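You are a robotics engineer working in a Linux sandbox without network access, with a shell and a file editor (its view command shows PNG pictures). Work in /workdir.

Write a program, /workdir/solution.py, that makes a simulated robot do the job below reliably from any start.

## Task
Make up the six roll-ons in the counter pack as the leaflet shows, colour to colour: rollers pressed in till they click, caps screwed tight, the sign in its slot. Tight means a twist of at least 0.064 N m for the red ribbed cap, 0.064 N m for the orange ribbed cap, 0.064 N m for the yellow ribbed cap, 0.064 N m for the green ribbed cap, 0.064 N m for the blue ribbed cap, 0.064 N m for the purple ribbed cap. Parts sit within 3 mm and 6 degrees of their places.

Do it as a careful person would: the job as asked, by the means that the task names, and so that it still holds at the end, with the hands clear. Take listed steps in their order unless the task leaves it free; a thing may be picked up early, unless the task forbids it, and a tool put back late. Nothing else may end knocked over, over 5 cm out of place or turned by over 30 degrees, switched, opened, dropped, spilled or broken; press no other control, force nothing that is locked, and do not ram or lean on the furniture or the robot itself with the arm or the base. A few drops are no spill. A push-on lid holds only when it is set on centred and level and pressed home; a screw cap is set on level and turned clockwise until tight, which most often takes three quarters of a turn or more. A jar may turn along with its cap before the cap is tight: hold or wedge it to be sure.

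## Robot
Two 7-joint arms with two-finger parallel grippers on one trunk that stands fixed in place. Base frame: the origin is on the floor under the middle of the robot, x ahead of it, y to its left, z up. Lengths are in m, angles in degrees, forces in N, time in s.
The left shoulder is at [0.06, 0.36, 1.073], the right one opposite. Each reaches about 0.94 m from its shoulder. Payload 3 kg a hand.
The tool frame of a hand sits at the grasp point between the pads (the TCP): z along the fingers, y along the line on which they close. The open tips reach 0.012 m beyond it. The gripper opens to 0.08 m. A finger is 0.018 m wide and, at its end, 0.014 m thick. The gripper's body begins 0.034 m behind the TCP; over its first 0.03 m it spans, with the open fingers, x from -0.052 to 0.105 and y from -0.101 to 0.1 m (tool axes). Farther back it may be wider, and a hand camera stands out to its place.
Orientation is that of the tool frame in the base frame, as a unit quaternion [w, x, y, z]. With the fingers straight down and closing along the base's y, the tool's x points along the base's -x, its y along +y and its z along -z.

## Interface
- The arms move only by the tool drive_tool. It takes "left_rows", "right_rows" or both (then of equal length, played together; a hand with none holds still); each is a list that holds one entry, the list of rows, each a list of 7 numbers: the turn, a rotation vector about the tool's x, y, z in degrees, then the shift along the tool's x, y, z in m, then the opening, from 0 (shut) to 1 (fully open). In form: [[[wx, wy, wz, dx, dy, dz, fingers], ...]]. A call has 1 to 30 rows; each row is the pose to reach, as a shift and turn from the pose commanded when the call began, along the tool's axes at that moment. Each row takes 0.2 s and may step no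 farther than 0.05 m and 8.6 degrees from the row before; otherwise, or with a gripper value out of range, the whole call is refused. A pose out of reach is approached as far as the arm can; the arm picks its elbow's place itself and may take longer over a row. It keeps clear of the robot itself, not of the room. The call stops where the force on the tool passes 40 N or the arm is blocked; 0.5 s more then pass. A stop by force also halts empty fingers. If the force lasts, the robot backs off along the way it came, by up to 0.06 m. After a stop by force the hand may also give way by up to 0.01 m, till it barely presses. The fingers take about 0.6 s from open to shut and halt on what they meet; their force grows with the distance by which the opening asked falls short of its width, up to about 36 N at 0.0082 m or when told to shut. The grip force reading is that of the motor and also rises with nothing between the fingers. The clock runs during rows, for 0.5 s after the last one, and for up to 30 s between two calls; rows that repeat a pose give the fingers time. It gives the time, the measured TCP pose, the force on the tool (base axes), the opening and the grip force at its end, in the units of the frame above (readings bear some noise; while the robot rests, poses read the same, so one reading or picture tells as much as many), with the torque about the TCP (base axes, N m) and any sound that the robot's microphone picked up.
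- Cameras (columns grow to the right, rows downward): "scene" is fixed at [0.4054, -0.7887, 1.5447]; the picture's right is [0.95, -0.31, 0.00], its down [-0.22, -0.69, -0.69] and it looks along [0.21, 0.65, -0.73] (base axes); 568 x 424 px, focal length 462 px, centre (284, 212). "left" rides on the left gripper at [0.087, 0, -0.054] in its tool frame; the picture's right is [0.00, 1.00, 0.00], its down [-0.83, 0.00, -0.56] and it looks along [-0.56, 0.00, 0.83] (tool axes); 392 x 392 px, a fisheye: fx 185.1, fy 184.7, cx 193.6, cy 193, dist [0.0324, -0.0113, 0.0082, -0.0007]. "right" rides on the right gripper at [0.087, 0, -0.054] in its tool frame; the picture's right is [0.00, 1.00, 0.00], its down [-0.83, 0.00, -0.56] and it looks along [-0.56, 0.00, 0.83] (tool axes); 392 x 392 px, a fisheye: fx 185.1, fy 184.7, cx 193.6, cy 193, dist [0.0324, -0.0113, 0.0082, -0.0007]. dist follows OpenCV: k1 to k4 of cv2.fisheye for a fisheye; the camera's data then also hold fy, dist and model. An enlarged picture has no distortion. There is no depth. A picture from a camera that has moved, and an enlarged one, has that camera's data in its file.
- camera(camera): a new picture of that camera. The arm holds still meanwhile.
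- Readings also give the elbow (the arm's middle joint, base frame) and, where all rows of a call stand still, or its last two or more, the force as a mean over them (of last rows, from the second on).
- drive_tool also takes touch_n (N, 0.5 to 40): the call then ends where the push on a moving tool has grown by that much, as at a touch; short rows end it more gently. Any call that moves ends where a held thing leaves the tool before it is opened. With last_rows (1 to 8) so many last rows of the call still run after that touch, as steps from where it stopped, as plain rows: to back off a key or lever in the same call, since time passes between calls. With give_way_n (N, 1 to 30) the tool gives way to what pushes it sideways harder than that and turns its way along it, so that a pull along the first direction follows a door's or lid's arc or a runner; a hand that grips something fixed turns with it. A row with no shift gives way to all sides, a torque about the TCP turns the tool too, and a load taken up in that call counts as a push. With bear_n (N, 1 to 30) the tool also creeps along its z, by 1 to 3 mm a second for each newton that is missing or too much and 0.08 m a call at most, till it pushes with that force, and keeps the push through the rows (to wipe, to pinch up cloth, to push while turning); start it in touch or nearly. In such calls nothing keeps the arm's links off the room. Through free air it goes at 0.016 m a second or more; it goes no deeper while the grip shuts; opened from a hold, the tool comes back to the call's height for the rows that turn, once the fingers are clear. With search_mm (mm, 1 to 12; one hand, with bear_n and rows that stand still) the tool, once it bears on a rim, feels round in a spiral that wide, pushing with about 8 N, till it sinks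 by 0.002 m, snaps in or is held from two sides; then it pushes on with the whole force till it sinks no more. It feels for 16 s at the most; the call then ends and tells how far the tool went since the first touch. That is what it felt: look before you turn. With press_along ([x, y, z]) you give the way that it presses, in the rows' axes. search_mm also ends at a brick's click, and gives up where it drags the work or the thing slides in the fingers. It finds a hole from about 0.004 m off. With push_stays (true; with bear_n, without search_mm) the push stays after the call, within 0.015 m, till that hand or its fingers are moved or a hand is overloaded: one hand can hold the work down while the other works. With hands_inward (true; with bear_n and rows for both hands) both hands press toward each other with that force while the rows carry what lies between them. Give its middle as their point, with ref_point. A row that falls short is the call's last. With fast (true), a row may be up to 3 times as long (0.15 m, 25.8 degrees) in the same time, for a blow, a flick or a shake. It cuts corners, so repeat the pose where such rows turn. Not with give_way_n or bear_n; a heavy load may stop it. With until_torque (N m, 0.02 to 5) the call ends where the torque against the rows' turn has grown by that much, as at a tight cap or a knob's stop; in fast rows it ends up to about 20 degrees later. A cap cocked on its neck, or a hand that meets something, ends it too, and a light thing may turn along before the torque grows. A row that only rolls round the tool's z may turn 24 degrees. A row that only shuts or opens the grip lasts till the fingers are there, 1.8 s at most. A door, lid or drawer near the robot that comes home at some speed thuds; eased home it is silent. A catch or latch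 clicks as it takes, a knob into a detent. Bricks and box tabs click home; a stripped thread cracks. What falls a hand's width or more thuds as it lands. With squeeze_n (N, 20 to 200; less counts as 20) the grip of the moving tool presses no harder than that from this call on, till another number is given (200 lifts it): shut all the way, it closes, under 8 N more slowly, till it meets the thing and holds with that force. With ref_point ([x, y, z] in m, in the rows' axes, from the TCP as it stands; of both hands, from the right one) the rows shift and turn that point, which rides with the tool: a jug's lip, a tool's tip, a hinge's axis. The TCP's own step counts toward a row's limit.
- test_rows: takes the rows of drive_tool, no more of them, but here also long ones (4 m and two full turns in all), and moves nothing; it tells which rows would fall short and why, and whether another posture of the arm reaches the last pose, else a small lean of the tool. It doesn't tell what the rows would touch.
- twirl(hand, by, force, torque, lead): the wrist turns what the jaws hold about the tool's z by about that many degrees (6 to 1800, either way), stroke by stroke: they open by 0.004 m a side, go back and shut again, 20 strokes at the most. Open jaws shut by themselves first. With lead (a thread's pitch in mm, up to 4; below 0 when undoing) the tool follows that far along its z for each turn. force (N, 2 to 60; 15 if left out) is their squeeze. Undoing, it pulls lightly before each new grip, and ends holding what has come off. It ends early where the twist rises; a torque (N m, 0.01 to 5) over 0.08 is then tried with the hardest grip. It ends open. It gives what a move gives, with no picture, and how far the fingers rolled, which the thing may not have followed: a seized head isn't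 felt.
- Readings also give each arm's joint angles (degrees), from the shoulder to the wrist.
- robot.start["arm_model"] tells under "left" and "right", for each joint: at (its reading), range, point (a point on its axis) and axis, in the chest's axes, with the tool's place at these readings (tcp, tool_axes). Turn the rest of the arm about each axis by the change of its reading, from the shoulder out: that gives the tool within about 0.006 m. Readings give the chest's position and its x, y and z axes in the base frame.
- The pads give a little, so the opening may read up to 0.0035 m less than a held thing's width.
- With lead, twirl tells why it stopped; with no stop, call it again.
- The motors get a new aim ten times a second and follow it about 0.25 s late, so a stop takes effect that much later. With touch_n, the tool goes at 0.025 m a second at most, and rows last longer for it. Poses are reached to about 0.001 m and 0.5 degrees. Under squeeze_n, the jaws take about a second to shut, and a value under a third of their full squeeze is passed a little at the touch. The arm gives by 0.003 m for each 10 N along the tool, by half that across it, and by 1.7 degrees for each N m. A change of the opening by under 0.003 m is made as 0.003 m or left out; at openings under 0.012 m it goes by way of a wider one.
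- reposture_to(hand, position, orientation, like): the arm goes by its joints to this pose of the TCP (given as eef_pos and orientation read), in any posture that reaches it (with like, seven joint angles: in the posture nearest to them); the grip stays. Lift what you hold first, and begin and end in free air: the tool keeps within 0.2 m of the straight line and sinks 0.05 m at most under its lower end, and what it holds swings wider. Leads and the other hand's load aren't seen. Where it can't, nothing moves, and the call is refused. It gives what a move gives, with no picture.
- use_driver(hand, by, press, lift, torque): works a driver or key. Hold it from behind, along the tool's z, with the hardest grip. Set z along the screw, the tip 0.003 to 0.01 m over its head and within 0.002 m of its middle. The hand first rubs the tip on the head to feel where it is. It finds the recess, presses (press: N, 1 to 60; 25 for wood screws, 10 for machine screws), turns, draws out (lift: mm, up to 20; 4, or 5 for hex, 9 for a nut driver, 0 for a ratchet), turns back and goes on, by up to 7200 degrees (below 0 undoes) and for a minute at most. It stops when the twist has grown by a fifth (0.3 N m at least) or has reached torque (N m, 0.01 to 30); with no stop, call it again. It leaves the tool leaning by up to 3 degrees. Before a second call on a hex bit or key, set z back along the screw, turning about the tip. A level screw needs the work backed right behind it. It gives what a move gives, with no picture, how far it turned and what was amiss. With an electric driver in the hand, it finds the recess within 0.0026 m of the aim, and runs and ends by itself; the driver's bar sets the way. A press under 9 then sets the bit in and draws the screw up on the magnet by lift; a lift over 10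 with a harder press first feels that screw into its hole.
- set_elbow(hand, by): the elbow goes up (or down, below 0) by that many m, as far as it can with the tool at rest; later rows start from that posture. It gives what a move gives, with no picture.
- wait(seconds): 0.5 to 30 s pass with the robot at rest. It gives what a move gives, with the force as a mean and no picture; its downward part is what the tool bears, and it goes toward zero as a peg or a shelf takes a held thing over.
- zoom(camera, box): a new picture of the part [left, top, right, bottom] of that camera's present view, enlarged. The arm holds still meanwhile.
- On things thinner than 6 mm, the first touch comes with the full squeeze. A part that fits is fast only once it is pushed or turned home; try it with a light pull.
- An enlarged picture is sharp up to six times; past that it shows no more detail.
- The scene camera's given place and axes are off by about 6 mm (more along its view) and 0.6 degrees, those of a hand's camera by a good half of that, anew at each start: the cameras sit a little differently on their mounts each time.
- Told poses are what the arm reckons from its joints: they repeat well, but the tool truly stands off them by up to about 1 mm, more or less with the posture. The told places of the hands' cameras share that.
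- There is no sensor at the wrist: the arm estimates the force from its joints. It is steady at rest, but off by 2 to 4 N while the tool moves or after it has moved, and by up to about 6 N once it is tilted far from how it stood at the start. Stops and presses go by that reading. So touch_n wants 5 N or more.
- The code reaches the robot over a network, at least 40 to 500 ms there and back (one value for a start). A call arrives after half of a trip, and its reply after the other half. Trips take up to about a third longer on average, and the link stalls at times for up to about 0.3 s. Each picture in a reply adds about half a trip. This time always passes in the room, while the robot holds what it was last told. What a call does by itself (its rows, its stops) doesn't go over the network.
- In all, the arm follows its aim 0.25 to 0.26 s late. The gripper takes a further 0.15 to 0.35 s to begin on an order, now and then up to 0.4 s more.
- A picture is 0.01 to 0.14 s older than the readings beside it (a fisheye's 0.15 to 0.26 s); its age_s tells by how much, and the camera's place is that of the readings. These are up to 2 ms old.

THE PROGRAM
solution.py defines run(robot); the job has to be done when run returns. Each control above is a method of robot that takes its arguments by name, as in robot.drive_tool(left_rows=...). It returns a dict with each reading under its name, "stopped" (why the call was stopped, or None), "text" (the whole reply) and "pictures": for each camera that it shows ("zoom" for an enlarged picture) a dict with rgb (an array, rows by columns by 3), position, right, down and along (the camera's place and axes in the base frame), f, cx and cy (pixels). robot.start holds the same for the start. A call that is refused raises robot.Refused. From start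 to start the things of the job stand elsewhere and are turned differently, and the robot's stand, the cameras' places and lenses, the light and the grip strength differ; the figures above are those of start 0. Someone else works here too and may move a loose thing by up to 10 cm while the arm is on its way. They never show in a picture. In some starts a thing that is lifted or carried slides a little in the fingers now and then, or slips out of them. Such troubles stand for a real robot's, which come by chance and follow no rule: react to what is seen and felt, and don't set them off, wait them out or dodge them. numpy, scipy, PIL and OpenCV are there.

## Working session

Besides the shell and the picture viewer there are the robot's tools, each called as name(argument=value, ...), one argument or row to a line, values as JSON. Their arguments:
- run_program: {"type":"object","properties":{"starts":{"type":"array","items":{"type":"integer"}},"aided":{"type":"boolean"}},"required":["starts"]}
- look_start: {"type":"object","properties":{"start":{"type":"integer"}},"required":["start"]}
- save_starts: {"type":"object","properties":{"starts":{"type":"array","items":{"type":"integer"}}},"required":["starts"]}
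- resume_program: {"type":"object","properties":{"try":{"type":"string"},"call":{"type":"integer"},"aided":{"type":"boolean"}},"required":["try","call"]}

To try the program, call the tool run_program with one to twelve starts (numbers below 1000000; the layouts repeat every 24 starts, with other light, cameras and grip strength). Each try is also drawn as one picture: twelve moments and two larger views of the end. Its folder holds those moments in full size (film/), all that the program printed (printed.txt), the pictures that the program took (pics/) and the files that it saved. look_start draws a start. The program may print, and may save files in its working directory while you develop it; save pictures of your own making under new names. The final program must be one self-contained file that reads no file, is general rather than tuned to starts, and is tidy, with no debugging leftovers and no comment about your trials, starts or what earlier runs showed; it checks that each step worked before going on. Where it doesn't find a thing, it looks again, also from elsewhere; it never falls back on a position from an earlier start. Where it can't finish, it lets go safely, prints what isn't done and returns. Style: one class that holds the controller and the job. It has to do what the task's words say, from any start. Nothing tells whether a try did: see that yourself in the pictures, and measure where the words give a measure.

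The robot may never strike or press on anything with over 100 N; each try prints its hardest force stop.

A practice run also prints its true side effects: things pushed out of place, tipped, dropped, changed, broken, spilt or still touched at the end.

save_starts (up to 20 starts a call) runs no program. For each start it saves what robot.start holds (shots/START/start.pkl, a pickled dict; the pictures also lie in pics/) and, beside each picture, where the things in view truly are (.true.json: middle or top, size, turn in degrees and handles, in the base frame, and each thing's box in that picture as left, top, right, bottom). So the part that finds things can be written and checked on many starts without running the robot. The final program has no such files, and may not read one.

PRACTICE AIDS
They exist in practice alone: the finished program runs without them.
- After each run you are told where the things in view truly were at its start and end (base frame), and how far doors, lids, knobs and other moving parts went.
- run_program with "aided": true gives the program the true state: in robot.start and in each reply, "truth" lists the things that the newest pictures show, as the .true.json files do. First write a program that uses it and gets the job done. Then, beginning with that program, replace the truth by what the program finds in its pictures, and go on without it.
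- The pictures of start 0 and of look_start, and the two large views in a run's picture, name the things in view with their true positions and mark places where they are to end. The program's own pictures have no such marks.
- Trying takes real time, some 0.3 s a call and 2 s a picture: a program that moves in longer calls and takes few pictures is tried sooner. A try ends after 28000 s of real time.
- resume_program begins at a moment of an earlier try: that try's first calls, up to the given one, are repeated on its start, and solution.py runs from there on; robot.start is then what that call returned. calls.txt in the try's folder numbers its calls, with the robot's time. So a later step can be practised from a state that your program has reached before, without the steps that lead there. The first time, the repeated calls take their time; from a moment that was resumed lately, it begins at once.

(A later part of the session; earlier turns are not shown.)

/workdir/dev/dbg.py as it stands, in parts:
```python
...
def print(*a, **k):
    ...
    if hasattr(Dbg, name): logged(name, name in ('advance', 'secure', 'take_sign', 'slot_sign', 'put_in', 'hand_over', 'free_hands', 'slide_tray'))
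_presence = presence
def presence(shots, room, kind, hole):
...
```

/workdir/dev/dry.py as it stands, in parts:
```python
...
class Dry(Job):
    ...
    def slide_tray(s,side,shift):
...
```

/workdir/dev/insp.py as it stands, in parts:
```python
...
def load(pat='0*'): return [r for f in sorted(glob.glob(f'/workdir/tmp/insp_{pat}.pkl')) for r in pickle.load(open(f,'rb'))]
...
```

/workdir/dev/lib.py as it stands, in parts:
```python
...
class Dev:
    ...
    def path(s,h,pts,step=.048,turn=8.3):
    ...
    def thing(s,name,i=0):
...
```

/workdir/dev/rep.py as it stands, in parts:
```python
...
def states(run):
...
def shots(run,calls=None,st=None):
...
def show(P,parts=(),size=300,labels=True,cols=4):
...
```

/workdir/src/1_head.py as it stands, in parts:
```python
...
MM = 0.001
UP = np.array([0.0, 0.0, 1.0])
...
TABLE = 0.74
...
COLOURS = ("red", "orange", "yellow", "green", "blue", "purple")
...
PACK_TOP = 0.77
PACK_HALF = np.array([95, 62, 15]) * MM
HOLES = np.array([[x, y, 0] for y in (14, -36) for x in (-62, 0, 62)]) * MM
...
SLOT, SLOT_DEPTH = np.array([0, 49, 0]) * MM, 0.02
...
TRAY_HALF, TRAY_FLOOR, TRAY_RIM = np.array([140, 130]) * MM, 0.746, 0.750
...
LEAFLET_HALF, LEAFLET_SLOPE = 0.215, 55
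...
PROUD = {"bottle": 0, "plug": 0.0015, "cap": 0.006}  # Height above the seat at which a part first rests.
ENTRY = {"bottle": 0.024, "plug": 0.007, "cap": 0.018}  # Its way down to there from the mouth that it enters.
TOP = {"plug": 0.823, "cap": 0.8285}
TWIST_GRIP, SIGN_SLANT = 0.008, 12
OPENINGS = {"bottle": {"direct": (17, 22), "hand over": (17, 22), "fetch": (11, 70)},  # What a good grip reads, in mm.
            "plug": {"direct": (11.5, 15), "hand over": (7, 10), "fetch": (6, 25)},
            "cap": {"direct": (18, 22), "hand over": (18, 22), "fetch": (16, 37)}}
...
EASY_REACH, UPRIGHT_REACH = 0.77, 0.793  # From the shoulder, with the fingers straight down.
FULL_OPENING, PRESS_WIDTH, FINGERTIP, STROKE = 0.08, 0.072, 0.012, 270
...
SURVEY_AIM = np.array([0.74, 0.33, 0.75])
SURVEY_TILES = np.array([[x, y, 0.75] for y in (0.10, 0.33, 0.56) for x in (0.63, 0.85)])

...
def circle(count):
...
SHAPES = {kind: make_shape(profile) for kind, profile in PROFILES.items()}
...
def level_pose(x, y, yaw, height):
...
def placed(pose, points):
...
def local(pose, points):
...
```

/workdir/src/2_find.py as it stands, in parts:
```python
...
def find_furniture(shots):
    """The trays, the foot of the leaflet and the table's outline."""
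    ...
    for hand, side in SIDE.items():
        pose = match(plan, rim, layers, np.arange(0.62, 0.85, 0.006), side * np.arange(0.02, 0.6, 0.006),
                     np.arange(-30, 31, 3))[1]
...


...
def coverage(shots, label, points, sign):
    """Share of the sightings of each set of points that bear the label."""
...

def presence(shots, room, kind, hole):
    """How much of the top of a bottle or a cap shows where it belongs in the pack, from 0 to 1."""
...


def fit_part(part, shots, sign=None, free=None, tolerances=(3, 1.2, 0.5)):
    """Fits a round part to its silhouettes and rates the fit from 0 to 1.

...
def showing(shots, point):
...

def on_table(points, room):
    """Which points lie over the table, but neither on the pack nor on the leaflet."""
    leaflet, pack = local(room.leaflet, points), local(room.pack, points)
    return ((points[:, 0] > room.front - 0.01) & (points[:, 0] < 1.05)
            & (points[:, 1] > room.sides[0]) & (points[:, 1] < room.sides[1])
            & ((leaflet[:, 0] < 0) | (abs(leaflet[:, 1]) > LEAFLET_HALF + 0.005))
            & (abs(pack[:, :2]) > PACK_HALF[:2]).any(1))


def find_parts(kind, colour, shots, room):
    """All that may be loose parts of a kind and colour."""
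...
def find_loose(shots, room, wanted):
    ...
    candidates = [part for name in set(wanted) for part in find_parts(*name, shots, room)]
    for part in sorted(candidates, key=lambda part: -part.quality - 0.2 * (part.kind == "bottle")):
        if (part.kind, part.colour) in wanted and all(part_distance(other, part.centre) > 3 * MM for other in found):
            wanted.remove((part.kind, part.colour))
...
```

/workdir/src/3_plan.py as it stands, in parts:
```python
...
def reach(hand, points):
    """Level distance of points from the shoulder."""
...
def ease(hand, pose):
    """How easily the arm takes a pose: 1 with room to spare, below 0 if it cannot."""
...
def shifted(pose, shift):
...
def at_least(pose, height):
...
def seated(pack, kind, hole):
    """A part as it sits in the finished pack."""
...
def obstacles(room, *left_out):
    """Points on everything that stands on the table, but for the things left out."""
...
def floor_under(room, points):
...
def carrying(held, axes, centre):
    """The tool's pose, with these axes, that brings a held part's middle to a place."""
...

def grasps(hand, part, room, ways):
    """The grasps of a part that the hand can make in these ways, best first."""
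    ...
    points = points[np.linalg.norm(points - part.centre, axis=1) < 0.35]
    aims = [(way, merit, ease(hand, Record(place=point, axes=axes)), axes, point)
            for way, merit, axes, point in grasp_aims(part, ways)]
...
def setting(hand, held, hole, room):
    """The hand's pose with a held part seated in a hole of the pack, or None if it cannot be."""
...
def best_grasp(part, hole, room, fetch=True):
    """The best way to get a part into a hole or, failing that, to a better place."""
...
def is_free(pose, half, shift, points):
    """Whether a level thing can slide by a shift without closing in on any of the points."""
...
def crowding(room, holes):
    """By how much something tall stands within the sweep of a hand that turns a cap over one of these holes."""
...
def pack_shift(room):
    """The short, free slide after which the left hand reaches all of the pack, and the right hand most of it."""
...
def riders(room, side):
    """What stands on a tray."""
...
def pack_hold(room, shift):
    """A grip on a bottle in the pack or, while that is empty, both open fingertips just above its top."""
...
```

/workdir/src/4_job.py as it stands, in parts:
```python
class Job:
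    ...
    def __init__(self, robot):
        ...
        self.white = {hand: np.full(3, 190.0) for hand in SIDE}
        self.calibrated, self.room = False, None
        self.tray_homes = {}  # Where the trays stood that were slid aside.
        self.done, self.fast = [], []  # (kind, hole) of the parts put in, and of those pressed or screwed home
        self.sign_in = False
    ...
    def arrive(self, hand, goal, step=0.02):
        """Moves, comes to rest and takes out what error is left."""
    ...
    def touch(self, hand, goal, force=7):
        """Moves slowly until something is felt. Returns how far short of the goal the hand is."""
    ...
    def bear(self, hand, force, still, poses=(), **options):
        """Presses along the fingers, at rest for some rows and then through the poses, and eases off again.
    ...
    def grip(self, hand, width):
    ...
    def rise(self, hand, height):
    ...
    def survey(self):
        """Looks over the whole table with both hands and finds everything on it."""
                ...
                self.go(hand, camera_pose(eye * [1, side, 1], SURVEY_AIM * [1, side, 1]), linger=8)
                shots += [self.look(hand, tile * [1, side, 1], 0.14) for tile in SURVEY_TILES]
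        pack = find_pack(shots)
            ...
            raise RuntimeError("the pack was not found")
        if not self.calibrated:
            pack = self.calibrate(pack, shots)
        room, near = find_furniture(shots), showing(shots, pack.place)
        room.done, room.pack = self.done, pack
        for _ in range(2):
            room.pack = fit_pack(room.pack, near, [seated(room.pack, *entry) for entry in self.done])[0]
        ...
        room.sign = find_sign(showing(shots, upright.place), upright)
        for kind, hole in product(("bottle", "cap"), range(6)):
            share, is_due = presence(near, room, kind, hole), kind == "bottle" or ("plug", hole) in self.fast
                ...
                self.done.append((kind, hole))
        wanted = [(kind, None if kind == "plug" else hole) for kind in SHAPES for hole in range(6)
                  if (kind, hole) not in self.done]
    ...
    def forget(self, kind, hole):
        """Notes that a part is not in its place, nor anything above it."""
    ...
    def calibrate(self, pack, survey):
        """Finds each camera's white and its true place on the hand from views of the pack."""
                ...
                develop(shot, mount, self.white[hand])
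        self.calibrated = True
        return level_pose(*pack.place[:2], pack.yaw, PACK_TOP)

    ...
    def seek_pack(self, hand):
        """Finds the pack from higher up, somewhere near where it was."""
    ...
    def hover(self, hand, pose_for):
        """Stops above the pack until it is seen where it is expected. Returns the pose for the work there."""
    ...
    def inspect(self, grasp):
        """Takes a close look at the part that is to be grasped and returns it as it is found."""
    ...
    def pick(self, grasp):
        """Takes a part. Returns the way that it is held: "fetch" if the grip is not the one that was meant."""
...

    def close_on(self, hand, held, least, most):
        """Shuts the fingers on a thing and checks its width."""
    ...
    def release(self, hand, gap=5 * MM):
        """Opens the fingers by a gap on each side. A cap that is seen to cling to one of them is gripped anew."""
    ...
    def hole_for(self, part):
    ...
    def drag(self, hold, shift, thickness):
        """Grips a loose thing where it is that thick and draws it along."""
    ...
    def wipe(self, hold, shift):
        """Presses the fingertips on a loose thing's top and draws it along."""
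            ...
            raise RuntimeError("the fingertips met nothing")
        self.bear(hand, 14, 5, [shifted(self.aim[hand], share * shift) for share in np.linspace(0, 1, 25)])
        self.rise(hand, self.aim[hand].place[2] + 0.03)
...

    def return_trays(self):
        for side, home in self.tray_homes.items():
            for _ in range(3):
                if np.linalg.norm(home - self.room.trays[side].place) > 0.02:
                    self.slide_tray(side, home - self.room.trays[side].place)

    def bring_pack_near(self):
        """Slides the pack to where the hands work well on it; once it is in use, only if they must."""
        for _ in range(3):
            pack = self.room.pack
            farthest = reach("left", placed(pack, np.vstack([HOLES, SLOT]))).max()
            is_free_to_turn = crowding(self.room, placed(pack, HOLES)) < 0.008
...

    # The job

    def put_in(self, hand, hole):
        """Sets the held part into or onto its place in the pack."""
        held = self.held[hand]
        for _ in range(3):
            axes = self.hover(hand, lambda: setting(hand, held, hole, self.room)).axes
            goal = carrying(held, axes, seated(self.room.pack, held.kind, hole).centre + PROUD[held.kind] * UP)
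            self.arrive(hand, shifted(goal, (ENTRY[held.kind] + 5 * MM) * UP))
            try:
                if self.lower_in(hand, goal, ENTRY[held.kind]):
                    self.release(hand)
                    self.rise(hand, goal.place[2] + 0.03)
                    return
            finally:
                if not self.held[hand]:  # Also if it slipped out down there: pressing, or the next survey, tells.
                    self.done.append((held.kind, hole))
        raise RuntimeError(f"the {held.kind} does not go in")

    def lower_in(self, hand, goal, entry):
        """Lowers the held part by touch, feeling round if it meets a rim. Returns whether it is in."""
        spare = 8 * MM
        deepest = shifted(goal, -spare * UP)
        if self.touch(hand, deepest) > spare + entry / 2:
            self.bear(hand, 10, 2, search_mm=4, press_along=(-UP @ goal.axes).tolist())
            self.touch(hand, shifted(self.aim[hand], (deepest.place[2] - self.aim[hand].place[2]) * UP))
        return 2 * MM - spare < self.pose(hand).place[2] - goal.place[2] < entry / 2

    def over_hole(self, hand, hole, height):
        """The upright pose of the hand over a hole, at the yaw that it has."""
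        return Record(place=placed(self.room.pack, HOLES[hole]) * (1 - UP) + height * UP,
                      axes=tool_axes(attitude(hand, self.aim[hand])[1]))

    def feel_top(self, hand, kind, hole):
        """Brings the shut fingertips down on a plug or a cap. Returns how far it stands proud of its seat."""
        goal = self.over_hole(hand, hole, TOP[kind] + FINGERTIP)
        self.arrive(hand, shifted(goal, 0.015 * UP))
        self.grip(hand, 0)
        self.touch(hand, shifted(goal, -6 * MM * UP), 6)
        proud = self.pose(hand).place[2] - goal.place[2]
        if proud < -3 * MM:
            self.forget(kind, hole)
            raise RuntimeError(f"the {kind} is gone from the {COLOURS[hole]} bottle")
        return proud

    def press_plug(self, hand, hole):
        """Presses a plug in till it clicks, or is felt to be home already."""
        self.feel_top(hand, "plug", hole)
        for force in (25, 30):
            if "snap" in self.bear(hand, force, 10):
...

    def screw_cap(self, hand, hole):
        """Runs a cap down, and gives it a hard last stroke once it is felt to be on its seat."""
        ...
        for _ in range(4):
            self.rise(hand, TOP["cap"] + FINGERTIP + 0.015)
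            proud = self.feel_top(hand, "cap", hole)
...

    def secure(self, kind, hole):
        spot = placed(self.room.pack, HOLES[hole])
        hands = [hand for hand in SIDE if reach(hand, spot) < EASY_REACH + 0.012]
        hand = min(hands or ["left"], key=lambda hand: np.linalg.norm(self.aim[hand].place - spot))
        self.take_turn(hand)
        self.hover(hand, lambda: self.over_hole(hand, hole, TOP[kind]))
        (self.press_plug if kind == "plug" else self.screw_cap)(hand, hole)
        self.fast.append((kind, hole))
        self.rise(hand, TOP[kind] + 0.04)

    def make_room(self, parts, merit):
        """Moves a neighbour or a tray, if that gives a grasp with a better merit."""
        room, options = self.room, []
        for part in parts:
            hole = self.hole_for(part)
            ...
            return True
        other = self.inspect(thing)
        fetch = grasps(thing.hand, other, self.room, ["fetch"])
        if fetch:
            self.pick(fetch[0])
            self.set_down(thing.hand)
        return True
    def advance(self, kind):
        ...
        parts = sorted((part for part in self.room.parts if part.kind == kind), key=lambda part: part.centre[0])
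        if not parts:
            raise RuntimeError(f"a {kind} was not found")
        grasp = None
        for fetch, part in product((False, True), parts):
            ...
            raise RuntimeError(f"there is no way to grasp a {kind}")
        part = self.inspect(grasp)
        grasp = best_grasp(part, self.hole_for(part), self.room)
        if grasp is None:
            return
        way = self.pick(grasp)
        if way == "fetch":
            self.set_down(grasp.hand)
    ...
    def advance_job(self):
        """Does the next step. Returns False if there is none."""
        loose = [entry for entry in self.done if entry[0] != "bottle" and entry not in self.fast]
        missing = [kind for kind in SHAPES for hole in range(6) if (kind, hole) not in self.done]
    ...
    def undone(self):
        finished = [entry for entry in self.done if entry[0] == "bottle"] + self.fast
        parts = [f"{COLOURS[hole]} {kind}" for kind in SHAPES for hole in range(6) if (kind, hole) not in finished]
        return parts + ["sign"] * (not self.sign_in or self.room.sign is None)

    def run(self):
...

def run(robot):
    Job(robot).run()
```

View /workdir/tmp/a.png

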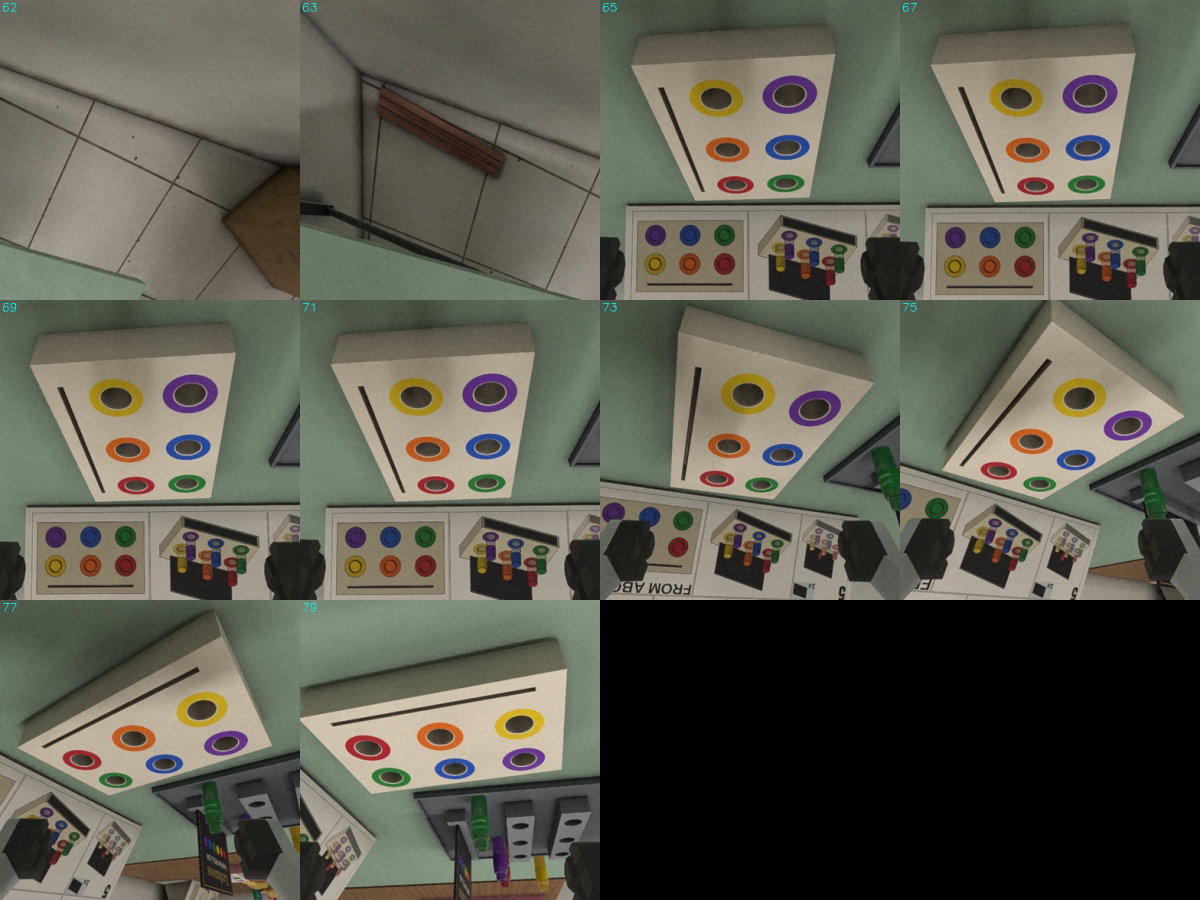

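```bash
cd /workdir; grep -A4 -h "\] wipe" runs/04[0-3]_*/log.txt runs/03[5-9]_*/log.txt | grep -v "seek_pack\|advance\|^--" | cut -c1-130 | head -70; python3 - <<'E'
import cv2,glob
for r in ('043_start12','043_start17'):
    print(sorted(glob.glob(f'/workdir/runs/{r}/film/*')))
E
```

```text
[99 t174 c36 q-17,-0] wipe  [-30.  30.   0.]
  touch [105] short 6.2 z 782.0 F[2.2 1.1 2.7]
  bear [107] 14  at [665.  -40.9 782. ] F[3.4 0.4 4.7] op 71.8
[97 t153 c34 q-7,19] wipe  [-140.  -60.    0.]
  touch [100] short 5.4 z 781.4 F[ 1.3 -0.8  1.8]
  bear [102] 14  at [624.6  90.8 781.7] F[ 1.6 -0.3  3.2] op 71.9
[99 t190 c38 q-18,-1] wipe  [-70. -90.   0.]
  touch [102] short 6.2 z 782.2 F[ 0.7 -0.8  1.7]
  bear [104] 14  at [618.  116.  782.2] F[1.3 0.8 2.7] op 72.1
[97 t142 c37 q-10,20] wipe  [-140.  -70.    0.]
  touch [100] short 5.4 z 781.4 F[-0.7  1.2  0. ]
   [101] stopped in row 30 (left hand): the force on the tool passed its limit at 40 N (the readings are from after the stop); the
  bear [101] 14  at [638.8  85.8 781.5] F[1.  0.4 2.5] op 72.0
[107 t198 c38 q17,20] wipe  [-30. -20.   0.]
  touch [110] short 5.5 z 781.5 F[0.7 0.2 3.3]
  bear [112] 14  at [630.4  68.5 781.3] F[1.9 2.1 4.5] op 72.0
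[99 t152 c31 q-36,-1] wipe  [-30. -30.   0.]
  touch [102] short 6.3 z 782.3 F[-1.6  0.4  2.1]
  bear [104] 14  at [636.9  65.6 782.3] F[0.9 0.2 3.3] op 71.8
[97 t151 c38 q-13,15] wipe  [-160. -120.    0.]
  touch [100] short 5.6 z 781.6 F[ 0.4 -0.2  2.3]
   [101] stopped in row 26 (left hand): the force on the tool passed its limit at 40 N (the readings are from after the stop); the
  bear [101] 14  at [664.9 151.  781.7] F[ 0.9  0.7 -0.6] op 72.0
[107 t206 c39 q7,15] wipe  [-50. -30.   0.]
  touch [110] short 5.7 z 781.7 F[ 1.1 -0.1  1.6]
  bear [112] 14  at [619.5 122.7 781.6] F[ 3.  -0.5  3.2] op 71.8
[97 t155 c36 q-30,19] wipe  [-80. -10.   0.]
  touch [100] short 6.3 z 782.3 F[0.6 0.4 1.4]
  bear [102] 14  at [639.7  73.4 782.1] F[2.3 0.2 4.1] op 72.0
[99 t164 c35 q-38,-1] wipe  [-20. -60.   0.]
  touch [102] short 6.4 z 782.3 F[-1.7 -0.2  0.2]
  bear [104] 14  at [630.3  69.5 782.3] F[-1.2  1.5  1.7] op 72.1
[98 t158 c31 q-31,-1] wipe  [-130.  -60.    0.]
  touch [101] short 6.1 z 782.1 F[1.3 1.1 0.3]
  bear [103] 14  at [656.4  68.8 782. ] F[2.6 1.4 3. ] op 71.9
[97 t141 c32 q-26,9] wipe  [-80. -10.   0.]
  touch [100] short 6.4 z 782.4 F[ 0.   0.2 -1.5]
  bear [102] 14  at [637.8  80.6 782.4] F[ 2.9 -0.4  3. ] op 71.8
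[98 t149 c35 q-10,-1] wipe  [-110.  -90.    0.]
  touch [101] short 6.6 z 782.5 F[ 2.6 -1.4  2.5]
  bear [103] 14  at [678.1  65.5 782.3] F[ 4.8 -2.1  5.7] op 72.0
['/workdir/runs/043_start12/film/00_0s.png', '/workdir/runs/043_start12/film/01_46s.png', '/workdir/runs/043_start12/film/02_78s.png', '/workdir/runs/043_start12/film/03_121s.png', '/workdir/runs/043_start12/film/04_213s.png', '/workdir/runs/043_start12/film/05_304s.png', '/workdir/runs/043_start12/film/06_377s.png', '/workdir/runs/043_start12/film/07_527s.png', '/workdir/runs/043_start12/film/08_745s.png', '/workdir/runs/043_start12/film/09_999s.png', '/workdir/runs/043_start12/film/10_1112s.png', '/workdir/runs/043_start12/film/11_1236s.png']
['/workdir/runs/043_start17/film/00_0s.png', '/workdir/runs/043_start17/film/01_38s.png', '/workdir/runs/043_start17/film/02_68s.png', '/workdir/runs/043_start17/film/03_109s.png', '/workdir/runs/043_start17/film/04_147s.png', '/workdir/runs/043_start17/film/05_252s.png', '/workdir/runs/043_start17/film/06_316s.png', '/workdir/runs/043_start17/film/07_440s.png', '/workdir/runs/043_start17/film/08_546s.png', '/workdir/runs/043_start17/film/09_758s.png', '/workdir/runs/043_start17/film/10_913s.png', '/workdir/runs/043_start17/film/11_1019s.png']
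```

```bash
cd /workdir/dev; export OMP_NUM_THREADS=1 OPENBLAS_NUM_THREADS=1; cat > t52.py <<'E'
from rep import *
L=[]
for r in ('043_start12','043_start17'):
    P=shots(r,[95,97,105,107,116,118])
    L+=P
    for p in P:
        print(r,p.n,[(t['centre'],t['yaw']) for t in p.truth if 'pack' in t['name']],[(t['name'],t['centre'],t['yaw']) for t in p.truth if 'tray' in t['name']])
show(L,size=260,cols=6,labels=False)
E
python3 t52.py; cat build.py
```

```text
043_start12 95 [([0.768, 0.142, 0.755], 167.0)] []
043_start12 97 [([0.768, 0.142, 0.755], 167.0)] []
043_start12 105 [([0.658, 0.078, 0.755], 168.0)] []
043_start12 107 [([0.658, 0.078, 0.755], 168.0)] []
043_start12 116 [([0.631, 0.058, 0.755], 167.0)] []
043_start12 118 [([0.631, 0.058, 0.755], 167.0)] []
043_start17 95 [([0.781, 0.227, 0.755], -176.0)] []
043_start17 97 [([0.781, 0.227, 0.755], -176.0)] []
043_start17 105 [([0.669, 0.141, 0.755], -175.0)] []
043_start17 107 [([0.669, 0.141, 0.755], -175.0)] []
043_start17 116 [([0.621, 0.111, 0.755], -176.0)] []
"""build.py final | dbg [main.py] [RUNDIRPREFIX call]"""
import sys,glob,pickle,base64
src=''.join(open(f).read() for f in sorted(glob.glob('/workdir/src/*.py')))
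if sys.argv[1]!='final':
    main=open(sys.argv[2]).read() if len(sys.argv)>2 and sys.argv[2]!='-' else 'def main(job): job.run()\n'
    st,n='',0
    if len(sys.argv)>3:
        f=open(glob.glob(f'/workdir/runs/{sys.argv[3]}')[0]+'/states.pkl','rb'); n=int(sys.argv[4]); S={}
        while True:
            try: k,v=pickle.load(f); S.setdefault(k,v)
            except EOFError: break
        st=base64.b64encode(pickle.dumps(S[n])).decode()
    src+=f'\nSTATE={st!r}\nN0={n}\nVERB=False\nPAD=0\n'+open('/workdir/dev/dbg.py').read()+main
open('/workdir/solution.py','w').write(src); compile(src,'s','exec')
```

View /workdir/tmp/a.png

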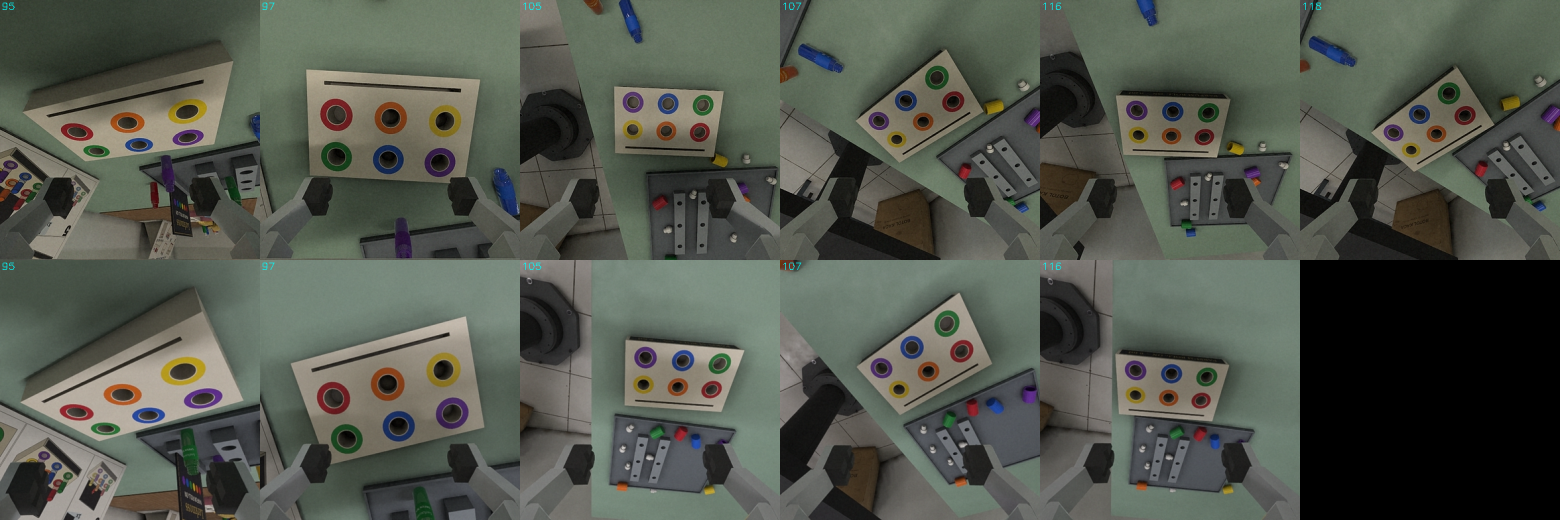

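```bash
cd /workdir; python3 - <<'E'
import re,glob,numpy as np
for f in sorted(glob.glob('runs/043_*/log.txt')):
    L=open(f).read().split('\n'); o=[]
    for l in L:
        m=re.search(r'HELD (\w+) \[(.*?)\] tilt (\d+)',l)
        if m:
            e=np.array(m[2].split(),float)
            if np.linalg.norm(e)>2 or int(m[3])>3: o.append(f'{m[1]}{e.tolist()}t{m[3]}')
    print(f[5:16],len([l for l in L if 'HELD' in l]),o, '| search',sum('search' in l and 'bear' in l for l in L))
    print('    ',[l[9:60] for l in L if l.startswith('Setback')])
E
```

```text
043_start0/ 19 ['plug[0.6, 0.2, -3.4]t2', 'cap[2.2, 0.3, -0.1]t2'] | search 2
     []
043_start1/ 19 [] | search 2
     []
043_start11 5 [] | search 1
     ['the fingers met something beside the bottle.', 'the fingers met something beside the bottle.', 'the fingers met something beside the bottle.', 'the fingers met something beside the bottle.', 'the fingers met something beside the bottle.']
043_start12 7 [] | search 0
     ['the grip on the plug reads 13.5 mm.', 'the grip on the plug reads 12.9 mm.', 'the grip on the plug reads 12.9 mm.', 'the grip on the plug reads 12.9 mm.', 'the grip on the plug reads 12.9 mm.']
043_start13 22 ['plug[-2.0, 0.5, -1.8]t2', 'cap[0.1, -0.4, -0.5]t180', 'cap[0.0, -0.1, -0.4]t179', 'cap[-0.5, 0.2, -0.1]t179'] | search 4
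     ['the plug has moved.', 'the cap does not go in.']
043_start14 19 ['plug[2.0, -0.3, -0.6]t2'] | search 0
     ['the bottle has moved.', 'the plug is not where it was.']
043_start17 6 [] | search 0
     ['the plug is not where it was.', 'there is no way to grasp a plug.', 'the plug is not where it was.']
043_start3/ 19 ['plug[1.5, -0.1, -2.1]t3', 'plug[1.5, -0.1, -1.4]t1', 'cap[-1.8, 0.1, -1.7]t2'] | search 1
     ['the grip on the plug reads 12.8 mm.', 'the grip on the cap reads 0.0 mm.', 'the cap slipped out of the fingers.']
043_start5/ 11 [] | search 4
     ['the fingers met something beside the plug.', 'the plug is not where it was.', 'the plug has moved.', 'a bottle was not found.', 'the bottle is not where it was.']
043_start6/ 17 ['plug[2.0, 0.2, -0.8]t1', 'plug[1.1, -0.0, -2.2]t2', 'plug[2.4, -0.1, -2.1]t1', 'plug[0.4, -0.2, -2.0]t1', 'cap[1.9, 0.1, -1.1]t0'] | search 4
     ['the cap slipped out of the fingers.', 'a cap was not found.', 'a cap was not found.', 'a cap was not found.', 'a cap was not found.']
043_start8/ 19 ['bottle[-1.2, -1.1, -2.6]t0', 'bottle[-2.0, 0.7, -0.6]t0', 'cap[1.6, -1.3, -0.0]t0'] | search 0
     ['the cap slipped out of the fingers.']
043_start9/ 11 ['plug[-1.4, 0.8, 1.4]t1', 'plug[-1.8, 0.1, -0.4]t4'] | search 3
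     ['the plug has moved.', 'the plug slipped out of the fingers.', 'the plug does not click into the orange bottle.', 'the plug does not click into the orange bottle.', 'the plug does not click into the orange bottle.']
```

```bash
cd /workdir; for f in runs/0[34]*_*/log.txt; do grep -B5 -H "slipped out" $f | grep -v presence | cut -c6-170; done | head -70
```

```text
039_start6/log.txt-[781 t1612 c115 q22,22] pick right fetch m-1.3 plugNone [ 864.9 -117.7  747.2] yaw113 lean30
039_start6/log.txt-  touch [787] short 0.9 z 757.0 F[-0.2 -3.5 -1.3]
039_start6/log.txt-  grip 20.5 F[-0.1 -3.3 -1.2]
039_start6/log.txt-[789 t1627 c115 q22,11] set_down right
039_start6/log.txt-   [791] stopped in row 16 (right hand): the held thing left the tool; the commanded pose is now the measured one
039_start6/log.txt:Setback: the plug slipped out of the fingers.
043_start3/log.txt-[1262 t2597 c193 q21,-14] pick right hand over m1.0 cap3 [ 791.8 -199.9  756.5] yaw-58 lean0
043_start3/log.txt-  touch [1268] short 0.8 z 760.5 F[-0.8  0.  -0.7]
043_start3/log.txt-  grip 19.7 F[-1.1  0.8 -1.5]
043_start3/log.txt-*[1270 t2611 c193 q21,-9] hand_over right
043_start3/log.txt-   [1271] stopped in row 18 (right hand): the held thing left the tool; the commanded pose is now the measured one
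043_start3/log.txt:Setback: the cap slipped out of the fingers.
043_start6/log.txt-  grip 19.8 F[-0.4 -0.7 -2.8]
043_start6/log.txt-  clings [1042] False true y None
043_start6/log.txt-*[1047 t2223 c107 q-0,-10] put_in right 4
043_start6/log.txt-   [1048] stopped in row 8 (right hand): the held thing left the tool; the commanded pose is now the measured one
043_start6/log.txt-  sight pack err [ 0.2 -2.3] -0.9 moved [0. 0.] 0.0
043_start6/log.txt:Setback: the cap slipped out of the fingers.
043_start8/log.txt-[962 t1891 c127 q-1,-9] pick right hand over m-0.3 cap5 [ 824.9 -142.6  756.5] yaw-138 lean10
043_start8/log.txt-  touch [968] short 0.9 z 764.3 F[ 0.8 -1.5 -0.1]
043_start8/log.txt-  grip 19.8 F[ 0.9 -1.4 -0.1]
043_start8/log.txt-*[970 t1906 c127 q-1,-6] hand_over right
043_start8/log.txt-   [971] stopped in row 12 (right hand): the held thing left the tool; the commanded pose is now the measured one
043_start8/log.txt:Setback: the cap slipped out of the fingers.
043_start9/log.txt-[612 t1270 c94 q-1,26] pick right hand over m1.0 plugNone [ 791.6 -219.8  753.2] yaw22 lean0
043_start9/log.txt-  touch [618] short 0.4 z 759.8 F[-1.6  1.5  1.4]
043_start9/log.txt-  grip 8.5 F[-1.6  1.5  1.5]
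043_start9/log.txt-*[620 t1285 c94 q-1,17] hand_over right
043_start9/log.txt-   [622] stopped in row 6 (right hand): the held thing left the tool; the commanded pose is now the measured one
043_start9/log.txt:Setback: the plug slipped out of the fingers.
```

```bash
cd /workdir/dev; export OMP_NUM_THREADS=1 OPENBLAS_NUM_THREADS=1; cat > t53.py <<'E'
from rep import *
for r in sorted(glob.glob('/workdir/runs/043_*')):
    r=r.split('/')[-1]; f=open(f'/workdir/runs/{r}/states.pkl','rb'); seen=set(); o=[]
    while True:
        try: k,v=pickle.load(f)
        except EOFError: break
        room=v['room']
        if room is None: continue
        for p in room.parts:
            if p.centre[0]<room.front+.025 or p.centre[1]>room.sides[1]-.1 or p.centre[1]<room.sides[0]+.03:
                key=(p.kind,)+tuple(np.round(p.centre[:2],2))
                if key not in seen: seen.add(key); o.append(f'{p.kind}{(p.centre*1e3).round()}q{p.quality:.2f} front{room.front:.3f}')
        last=room
    print(r,round(last.front,3),last.sides,o)
E
python3 t53.py
```

```text
043_start0 0.512 [-0.7   0.57] []
043_start1 0.562 [-0.51  0.76] ['cap[585. -46. 750.]q0.74 front0.562']
043_start11 0.512 [-0.46  0.78] ['bottle[514. 548. 756.]q0.43 front0.514']
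043_start12 0.512 [-0.51  0.76] []
043_start13 0.512 [-0.65  0.61] []
043_start14 0.512 [-0.51  0.76] ['plug[507. 738. 747.]q0.60 front0.512', 'plug[537. 713. 791.]q0.83 front0.512', 'cap[ 511. -162.  756.]q0.80 front0.512']
043_start17 0.514 [-0.46  0.78] ['plug[507. 755. 747.]q0.55 front0.514', 'plug[504. 752. 747.]q0.40 front0.514']
043_start3 0.562 [-0.56  0.71] []
043_start5 0.512 [-0.51  0.76] ['plug[508. 747. 747.]q0.70 front0.512', 'bottle[521. -33. 750.]q0.49 front0.512']
043_start6 0.562 [-0.61  0.66] ['cap[ 561. -339.  756.]q0.84 front0.562', 'cap[ 571. -118.  750.]q0.73 front0.562']
043_start8 0.512 [-0.51  0.77] []
043_start9 0.562 [-0.51  0.76] []
```

```bash
cd /workdir; cp -r src tmp/src_043b; cat > tmp/e1.py <<'E'
import sys; sys.path.insert(0,'/workdir/dev'); from ed import *
sub(H,'TOP = {"plug": 0.823, "cap": 0.8285}','TOP = {"bottle": 0.81, "plug": 0.823, "cap": 0.8285}')
sub(H,'for x in (0.63, 0.85)])','for x in (0.61, 0.84)])')
sub(F,'np.arange(0.62, 0.85, 0.006)','np.arange(0.56, 0.85, 0.006)')
cut(F,'def presence(','def fit_part(','''def is_capped(shots, room, hole):
    """Whether a cap shows where it belongs in the pack."""
    points = seated(room.pack, "cap", hole).centre + np.array([5, 8, 11])[:, None, None] * MM * UP + 4 * MM * circle(5)
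    return coverage(shots, hole, points.reshape(-1, 3), room.sign) > 0.4


''')
cut(F,'def on_table(','def find_parts(','''def on_table(points, room):
    """Which points lie low over the table or a tray, but neither on the pack nor on the leaflet."""
    leaflet, pack, (x, y, z) = local(room.leaflet, points), local(room.pack, points), points.T
    on_cloth = (x > room.front) & (x < 1.05) & (y > room.sides[0] + 0.01) & (y < room.sides[1] - 0.01)
    return ((on_cloth | (floor_under(room, points) > TABLE)) & (z < 0.785)
            & ((leaflet[:, 0] < 0) | (abs(leaflet[:, 1]) > LEAFLET_HALF + 0.005))
            & (abs(pack[:, :2]) > PACK_HALF[:2]).any(1))


''')
sub(F,'''    for part in sorted(candidates, key=lambda part: -part.quality - 0.2 * (part.kind == "bottle")):
''','''
    def doubt(part):
        failures = sum(np.linalg.norm(pose.place - part.centre) < 0.025 for pose in room.failures)
        return 0.2 * failures - part.quality - 0.2 * (part.kind == "bottle")

    for part in sorted(candidates, key=doubt):
''')
sub(P,'''def grasps(hand, part, room, ways):''','''def discredit(point, axes, failures):
    """How much speaks against a grasp, given the poses of those that failed."""
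    return sum(0.7 + 2.5 * np.exp(-(np.linalg.norm(pose.axes - axes) / 0.7) ** 2)
               for pose in failures if np.linalg.norm(pose.place - point) < 0.025)


def grasps(hand, part, room, ways):''')
sub(P,'aims = [(way, merit, ease(hand, Record(place=point, axes=axes)), axes, point)','aims = [(way, merit - discredit(point, axes, room.failures), ease(hand, Record(place=point, axes=axes)), axes, point)')
sub(J,'''        self.calibrated, self.room = False, None
''','''        self.calibrated_at, self.room = None, None
        self.failures = []  # The poses of the grasps that have failed.
''')
sub(J,'of those pressed or screwed home','of those known to be home')
sub(J,'''        if not self.calibrated:
            pack = self.calibrate(pack, shots)
        room, near = find_furniture(shots), showing(shots, pack.place)
        room.done, room.pack = self.done, pack
''','''        if self.calibrated_at is None or (not self.done and np.linalg.norm(pack.place - self.calibrated_at) > 0.02):
            pack = self.calibrate(pack, shots)
        room, near = find_furniture(shots), showing(shots, pack.place)
        room.done, room.failures, room.pack = self.done, self.failures, pack
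''')
cut(J,'        for kind, hole in product(("bottle", "cap"), range(6)):','        wanted = [','''        for hole in range(6):
            if not is_capped(near, room, hole):
                self.forget("cap", hole)
''')
sub(J,'SIDE], 0.14)' if False else 'tile * [1, side, 1], 0.14)','tile * [1, side, 1], 0.145)')
sub(J,'        self.calibrated = True\n','        self.calibrated_at = pack.place\n')
cut(J,'    def bring_pack_near(self):','    # The job','''    def pack_slide(self):
        """The hold and the shift that take the pack to where the hands work well on it, or None if it may stay.

        Once it is in use it is moved only if it must be.
        """
        pack = self.room.pack
        farthest = reach("left", placed(pack, np.vstack([HOLES, SLOT]))).max()
        is_free_to_turn = crowding(self.room, placed(pack, HOLES)) < 0.008
        if self.done and is_free_to_turn and farthest < UPRIGHT_REACH:
            return None
        shift = pack_shift(self.room)
        length = np.linalg.norm(shift)
        if length < (0.035 if is_free_to_turn and farthest < EASY_REACH + 0.008 else MM):
            return None
        shift = shift if self.done else shift / np.ceil(length / LONGEST_WIPE)
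        hold = pack_hold(self.room, shift)
        return hold and (hold, shift)

    def bring_pack_near(self):
        start = self.room.pack
        for hold, shift in islice(iter(self.pack_slide, None), 7):
            self.drag(hold, shift, 2 * SHAPES["bottle"].radius) if self.done else self.wipe(hold, shift)
            self.room.pack = level_pose(*(self.room.pack.place + shift)[:2], self.room.pack.yaw, PACK_TOP)
            self.room.pack = self.seek_pack(hold.hand)
        if self.room.pack is not start:
            self.survey()

''')
sub(H,'TWIST_GRIP, SIGN_SLANT = 0.008, 12\n','TWIST_GRIP, SIGN_SLANT = 0.008, 12\nLONGEST_WIPE = 0.07  # The fingertips slip a little on the pack while they draw it along.\n')
sub(J,'np.linspace(0, 1, 25)])','np.linspace(0, 1, 18)])')
cut(J,'    def put_in(self','    def over_hole(','''    def put_in(self, hand, hole):
        """Sets the held part into or onto its place in the pack."""
        held = self.held[hand]
        kind, entry = held.kind, ENTRY[held.kind]
        for _ in range(3):
            axes = self.hover(hand, lambda: setting(hand, held, hole, self.room)).axes
            goal = carrying(held, axes, seated(self.room.pack, kind, hole).centre + PROUD[kind] * UP)
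            self.arrive(hand, shifted(goal, (entry + 5 * MM) * UP))
            proud = self.lower_in(hand, goal, entry)
            if proud < -6 * MM:
                self.forget("bottle", hole)
                raise RuntimeError(f"the {kind} met nothing at the {COLOURS[hole]} hole")
            if proud < entry / 2:
                self.release(hand)
                self.done.append((kind, hole))
                self.rise(hand, goal.place[2] + 0.03)
                return
        raise RuntimeError(f"the {kind} does not go in")

    def lower_in(self, hand, goal, entry):
        """Lowers the held part by touch, feeling round if it meets a rim. Returns how far above the goal it stops."""
        spare = 8 * MM
        deepest = shifted(goal, -spare * UP)
        if self.touch(hand, deepest) > spare + entry / 2:
            self.bear(hand, 10, 2, search_mm=4, press_along=(-UP @ goal.axes).tolist())
            self.touch(hand, shifted(self.aim[hand], (deepest.place[2] - self.aim[hand].place[2]) * UP))
        return self.pose(hand).place[2] - goal.place[2]

''')
cut(J,'    def feel_top(self','    def press_plug(','''    def feel_top(self, hand, kind, hole):
        """Brings the shut fingertips down on a part in the pack. Returns how far it stands proud of its seat."""
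        goal = self.over_hole(hand, hole, TOP[kind] + FINGERTIP)
        self.arrive(hand, at_least(goal, ABOVE_PARTS))
        self.grip(hand, 0)
        self.touch(hand, shifted(goal, -6 * MM * UP), 6)
        proud = self.pose(hand).place[2] - goal.place[2]
        if proud < -3 * MM:
            self.forget(kind, hole)
            raise RuntimeError(f"there is no {kind} at the {COLOURS[hole]} hole")
        return proud

''')
sub(H,'TWIST_GRIP, SIGN_SLANT','ABOVE_PARTS = 0.8555  # Height of the TCP at which the fingertips are clear of a loose cap.\nTWIST_GRIP, SIGN_SLANT')
s=open(J).read().replace('TOP["cap"] + FINGERTIP + 0.015','ABOVE_PARTS'); open(J,'w').write(s)
sub(J,'''    def secure(self, kind, hole):
''','''    def secure(self, kind, hole):
        """Makes sure that a part is there, and presses or screws it home."""
''')
sub(J,'''        self.hover(hand, lambda: self.over_hole(hand, hole, TOP[kind]))
        (self.press_plug if kind == "plug" else self.screw_cap)(hand, hole)
        self.fast.append((kind, hole))
        self.rise(hand, TOP[kind] + 0.04)
''','''        self.hover(hand, lambda: self.over_hole(hand, hole, TOP[kind]))
        proud = self.feel_top(hand, kind, hole)
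        if kind == "plug":
            self.press_plug(hand, hole)
        elif kind == "cap":
            self.screw_cap(hand, hole, proud)
        self.fast.append((kind, hole))
        self.rise(hand, ABOVE_PARTS + 0.01)
''')
sub(J,'''        self.feel_top(hand, "plug", hole)
        for force in (25, 30):''','''        for force in (25, 30):''')
cut(J,'    def screw_cap(self','    def secure(','''    def screw_cap(self, hand, hole, proud):
        """Runs a cap down, and gives it a hard last stroke once it is felt to be on its seat."""
        for _ in range(5):
            self.rise(hand, ABOVE_PARTS)
            if proud < 1.2 * MM:
                self.twist_cap(hand, hole, 30, max(proud, 0))
                return
            for height in np.arange(min(proud, 6 * MM), 0.5 * MM, -2 * MM):
                self.twist_cap(hand, hole, 12, height)
            self.rise(hand, ABOVE_PARTS)
            proud = self.feel_top(hand, "cap", hole)
        raise RuntimeError(f"the {COLOURS[hole]} cap does not run down")

''')
sub(J,'''        if not parts:
            raise RuntimeError(f"a {kind} was not found")
''','''        if not parts:  # They may have dropped into their places, which secure() will tell.
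            self.done += [(kind, hole) for hole in range(6) if (kind, hole) not in self.done]
            return
''')
sub(J,'''        part = self.inspect(grasp)
        grasp = best_grasp(part, self.hole_for(part), self.room)
        if grasp is None:
            return
        way = self.pick(grasp)
''','''        part = self.attempt(self.inspect, grasp)
        grasp = best_grasp(part, self.hole_for(part), self.room)
        if grasp is None:
            return
        way = self.attempt(self.pick, grasp)
''')
sub(J,'''        other = self.inspect(thing)
        fetch = grasps(thing.hand, other, self.room, ["fetch"])
        if fetch:
            self.pick(fetch[0])
''','''        other = self.attempt(self.inspect, thing)
        fetch = grasps(thing.hand, other, self.room, ["fetch"])
        if fetch:
            self.attempt(self.pick, fetch[0])
''')
sub(J,'''    def close_on(self''','''    def attempt(self, step, grasp):
        """Does a step of a grasp. If it fails, other grasps are preferred from then on."""
        try:
            return step(grasp)
        except RuntimeError:
            self.failures.append(grasp.pose)
            raise

    def close_on(self''')
sub(J,'loose = [entry for entry in self.done if entry[0] != "bottle" and entry not in self.fast]','loose = [entry for entry in self.done if entry not in self.fast]')
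sub(J,'''        finished = [entry for entry in self.done if entry[0] == "bottle"] + self.fast
        parts = [f"{COLOURS[hole]} {kind}" for kind in SHAPES for hole in range(6) if (kind, hole) not in finished]
''','''        parts = [f"{COLOURS[hole]} {kind}" for kind in SHAPES for hole in range(6) if (kind, hole) not in self.fast]
''')
E
python3 tmp/e1.py; grep -h -A14 "\] secure cap" runs/043_start0/log.txt | grep "touch" | head -20; grep -h "touch" runs/043_start*/log.txt | awk '$6>838 && $6<850 {print $6}' | sort | uniq -c | tr '\n' ';' | tr -s ' '
```

```text
  touch [764] short 6.3 z 840.8 F[ 2.7 -0.6  0. ]
  touch [861] short 6.5 z 840.9 F[3.1 0.2 0.5]
  touch [981] short 6.4 z 840.8 F[0.9 0.3 1. ]
  touch [1098] short 6.1 z 840.6 F[1.  1.1 1.4]
  touch [1218] short 6.3 z 840.8 F[-0.6  1.5  0.5]
  touch [1314] short 6.3 z 840.7 F[ 0.1 -1.2 -1.8]
 1 839.0; 1 839.4; 2 839.6; 2 839.8; 2 839.9; 2 840.0; 1 840.1; 4 840.2; 4 840.3; 8 840.4; 9 840.5; 7 840.6; 9 840.7; 11 840.8; 6 840.9; 4 841.0; 5 841.1; 4 841.2; 3 841.3; 4 841.4; 1 841.5; 4 841.7; 1 841.8; 3 841.9; 1 842.0; 1 842.3; 1 842.6; 1 842.7; 1 842.9; 2 843.0; 3 843.1; 1 843.2; 1 843.3; 2 843.4; 1 843.5; 3 843.7; 1 843.8; 3 843.9; 2 844.0; 1 844.1; 1 844.4; 1 844.5; 1 844.6; 1 844.8; 1 844.9; 2 845.3; 1 845.4; 3 845.9; 2 846.0; 1 846.4; 1 846.6; 1 846.7; 1 846.9; 1 848.3; 1 848.4; 1 849.0; 1 849.3; 1 849.5; 1 849.7;
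```

```bash
cd /workdir; cat > tmp/e2.py <<'E'
import sys; sys.path.insert(0,'/workdir/dev'); from ed import *
cut(J,'    def screw_cap(self','    def secure(','''    def screw_cap(self, hand, hole, proud):
        """Runs a cap down, and gives it a hard last stroke once it is felt to be on its seat."""
        self.rise(hand, ABOVE_PARTS)
        for force in (12, 15, 20, 20):
            for height in np.arange(np.clip(proud, MM, 6 * MM), 0.5 * MM, -2 * MM):
                self.twist_cap(hand, hole, force, height)
            self.rise(hand, ABOVE_PARTS)
            before, proud = proud, self.feel_top(hand, "cap", hole)
            self.rise(hand, ABOVE_PARTS)
            if proud < (2.2 if before - proud < 0.4 * MM else 1.2) * MM:
                self.twist_cap(hand, hole, 30, max(proud, 0))
                return
        raise RuntimeError(f"the {COLOURS[hole]} cap does not run down")

''')
cut(J,'    def return_trays(self','    def pack_slide(','''    def return_trays(self):
        for side, home in self.tray_homes.items():
            for _ in range(3):
                tray = self.room.trays[side]
                points = obstacles(self.room, tray, *riders(self.room, side))
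                shifts = [share * (home - tray.place) for share in (1, 0.8, 0.6, 0.4)]
                shift = next((shift for shift in shifts if is_free(tray, TRAY_HALF, shift, points)), 0)
                if np.linalg.norm(shift) > 0.02:
                    self.slide_tray(side, shift)

''')
cut(D,'_presence = presence','def run(robot):','')
E
python3 tmp/e2.py; python3 - <<'E'
import re,glob
for f in sorted(glob.glob('/workdir/runs/043_*/log.txt')):
    o=[];on=False
    for l in open(f):
        if l[0] in '*[': on='secure cap' in l
        if on and 'touch' in l: o.append(round(float(l.split()[5])-840.5,1))
    print(f[18:25],o)
E
sed -n 1,40p dev/dry.py; grep -n "def is_free" -A8 src/3_plan.py
```

```text
start0/ [0.3, 0.4, 0.3, 0.1, 0.3, 0.2]
start1/ [-0.9, -0.7, -0.7, 0.3, -0.9, -0.6]
start11 []
start12 []
start13 [-0.2, -0.2, -0.1, 0.3, -0.3, -0.1]
start14 [0.1, 0.1, 0.0, 0.3, 0.2, 0.0]
start17 []
start3/ [0.3, 0.2, 0.0, 0.2, 0.0, 0.1]
start5/ []
start6/ [-0.1, 0.2, 0.0, 0.0, 0.1]
start8/ [0.8, 0.2, 0.4, 0.1, 0.3, 0.3]
start9/ []
"""Dry run of the planner: perfect execution, no pictures."""
from off import *
import traceback
class Dry(Job):
    def __init__(s, room):
        s.room=room; s.done=room.done=[]; s.fast=[]; s.sign_in=False; s.steps_left=120; s.tray_homes={}; s.held=dict.fromkeys(SIDE); s.width=dict.fromkeys(SIDE,.08)
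        s.aim={h:Record(place=PARK*[1,SIDE[h],1],axes=tool_axes(-45*SIDE[h])) for h in SIDE}; s.o=[]
    def say(s,t): s.o.append(t)
    def take_turn(s,h): pass
    def park(s,h): pass
    def survey(s): pass
    def travel(s,h,g,width=None,linger=0): s.aim[h]=g
    def touch(s,h,g,force=7): s.aim[h]=g; return 0
    def rise(s,h,z): pass
    def release(s,h,gap=0): s.held[h]=None
    def inspect(s,g): return g.part
    def pick(s,g):
        s.say((g.way[0].upper() if g.hand=='left' else g.way[0])+('' if g.merit>-.5 else '(%.1f)'%g.merit))
        s.room.parts=[p for p in s.room.parts if p is not g.part]; s.held[g.hand]=g.held; s.aim[g.hand]=g.pose; return g.way
    def hand_over(s,giver):
        assert meeting(s.room); t=OTHER[giver]; s.held[t]=taken_over(s.held[giver]); s.held[giver]=None; return t
    def put_in(s,h,hole):
        assert setting(h,s.held[h],hole,s.room); s.done.append((s.held[h].kind,hole)); s.held[h]=None
        if len(s.done)%6==0: s.say(' ')
    def secure(s,k,h): s.fast.append((k,h))
    def wipe(s,hold,shift): s.say(f'W{np.round(shift[:2]*100)}')
    def drag(s,hold,shift,t): s.say(f'G{np.round(shift[:2]*100)}')
    def seek_pack(s,h): return s.room.pack
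    def slide_tray(s,side,shift):
        s.say('T'+side[0]); super().slide_tray(side,shift); s.room=after_slide(s.room,side,shift)
    def take_sign(s):
        if sign_grasp(s.room) is None:
            for shift in tray_shifts(s.room,'left'):
                if sign_grasp(after_slide(s.room,'left',shift)): s.slide_tray('left',shift); return
            raise RuntimeError('no sign grasp')
        s.sign_in=True; s.room.sign=slotted_sign(s.room.pack); s.say('S')
def one(k):
    j=Dry(pickle.load(open(f'/workdir/tmp/sc{k}.pkl','rb'))); t0=time.time()
    try:
        n=0
310:def is_free(pose, half, shift, points):
311-    """Whether a level thing can slide by a shift without closing in on any of the points."""
312-    points = local(pose, points[points[:, 2] < PACK_TOP])[:, :2]
313-    needed = np.minimum(box_distance(points, half) - MM, 0.012)
314-    steps = (shift @ pose.axes)[:2] * np.linspace(0, 1, 15)[1:, None, None]
315-    return (box_distance(points - steps, half) > needed).all()
316-
317-
318-def crowding(room, holes):
```

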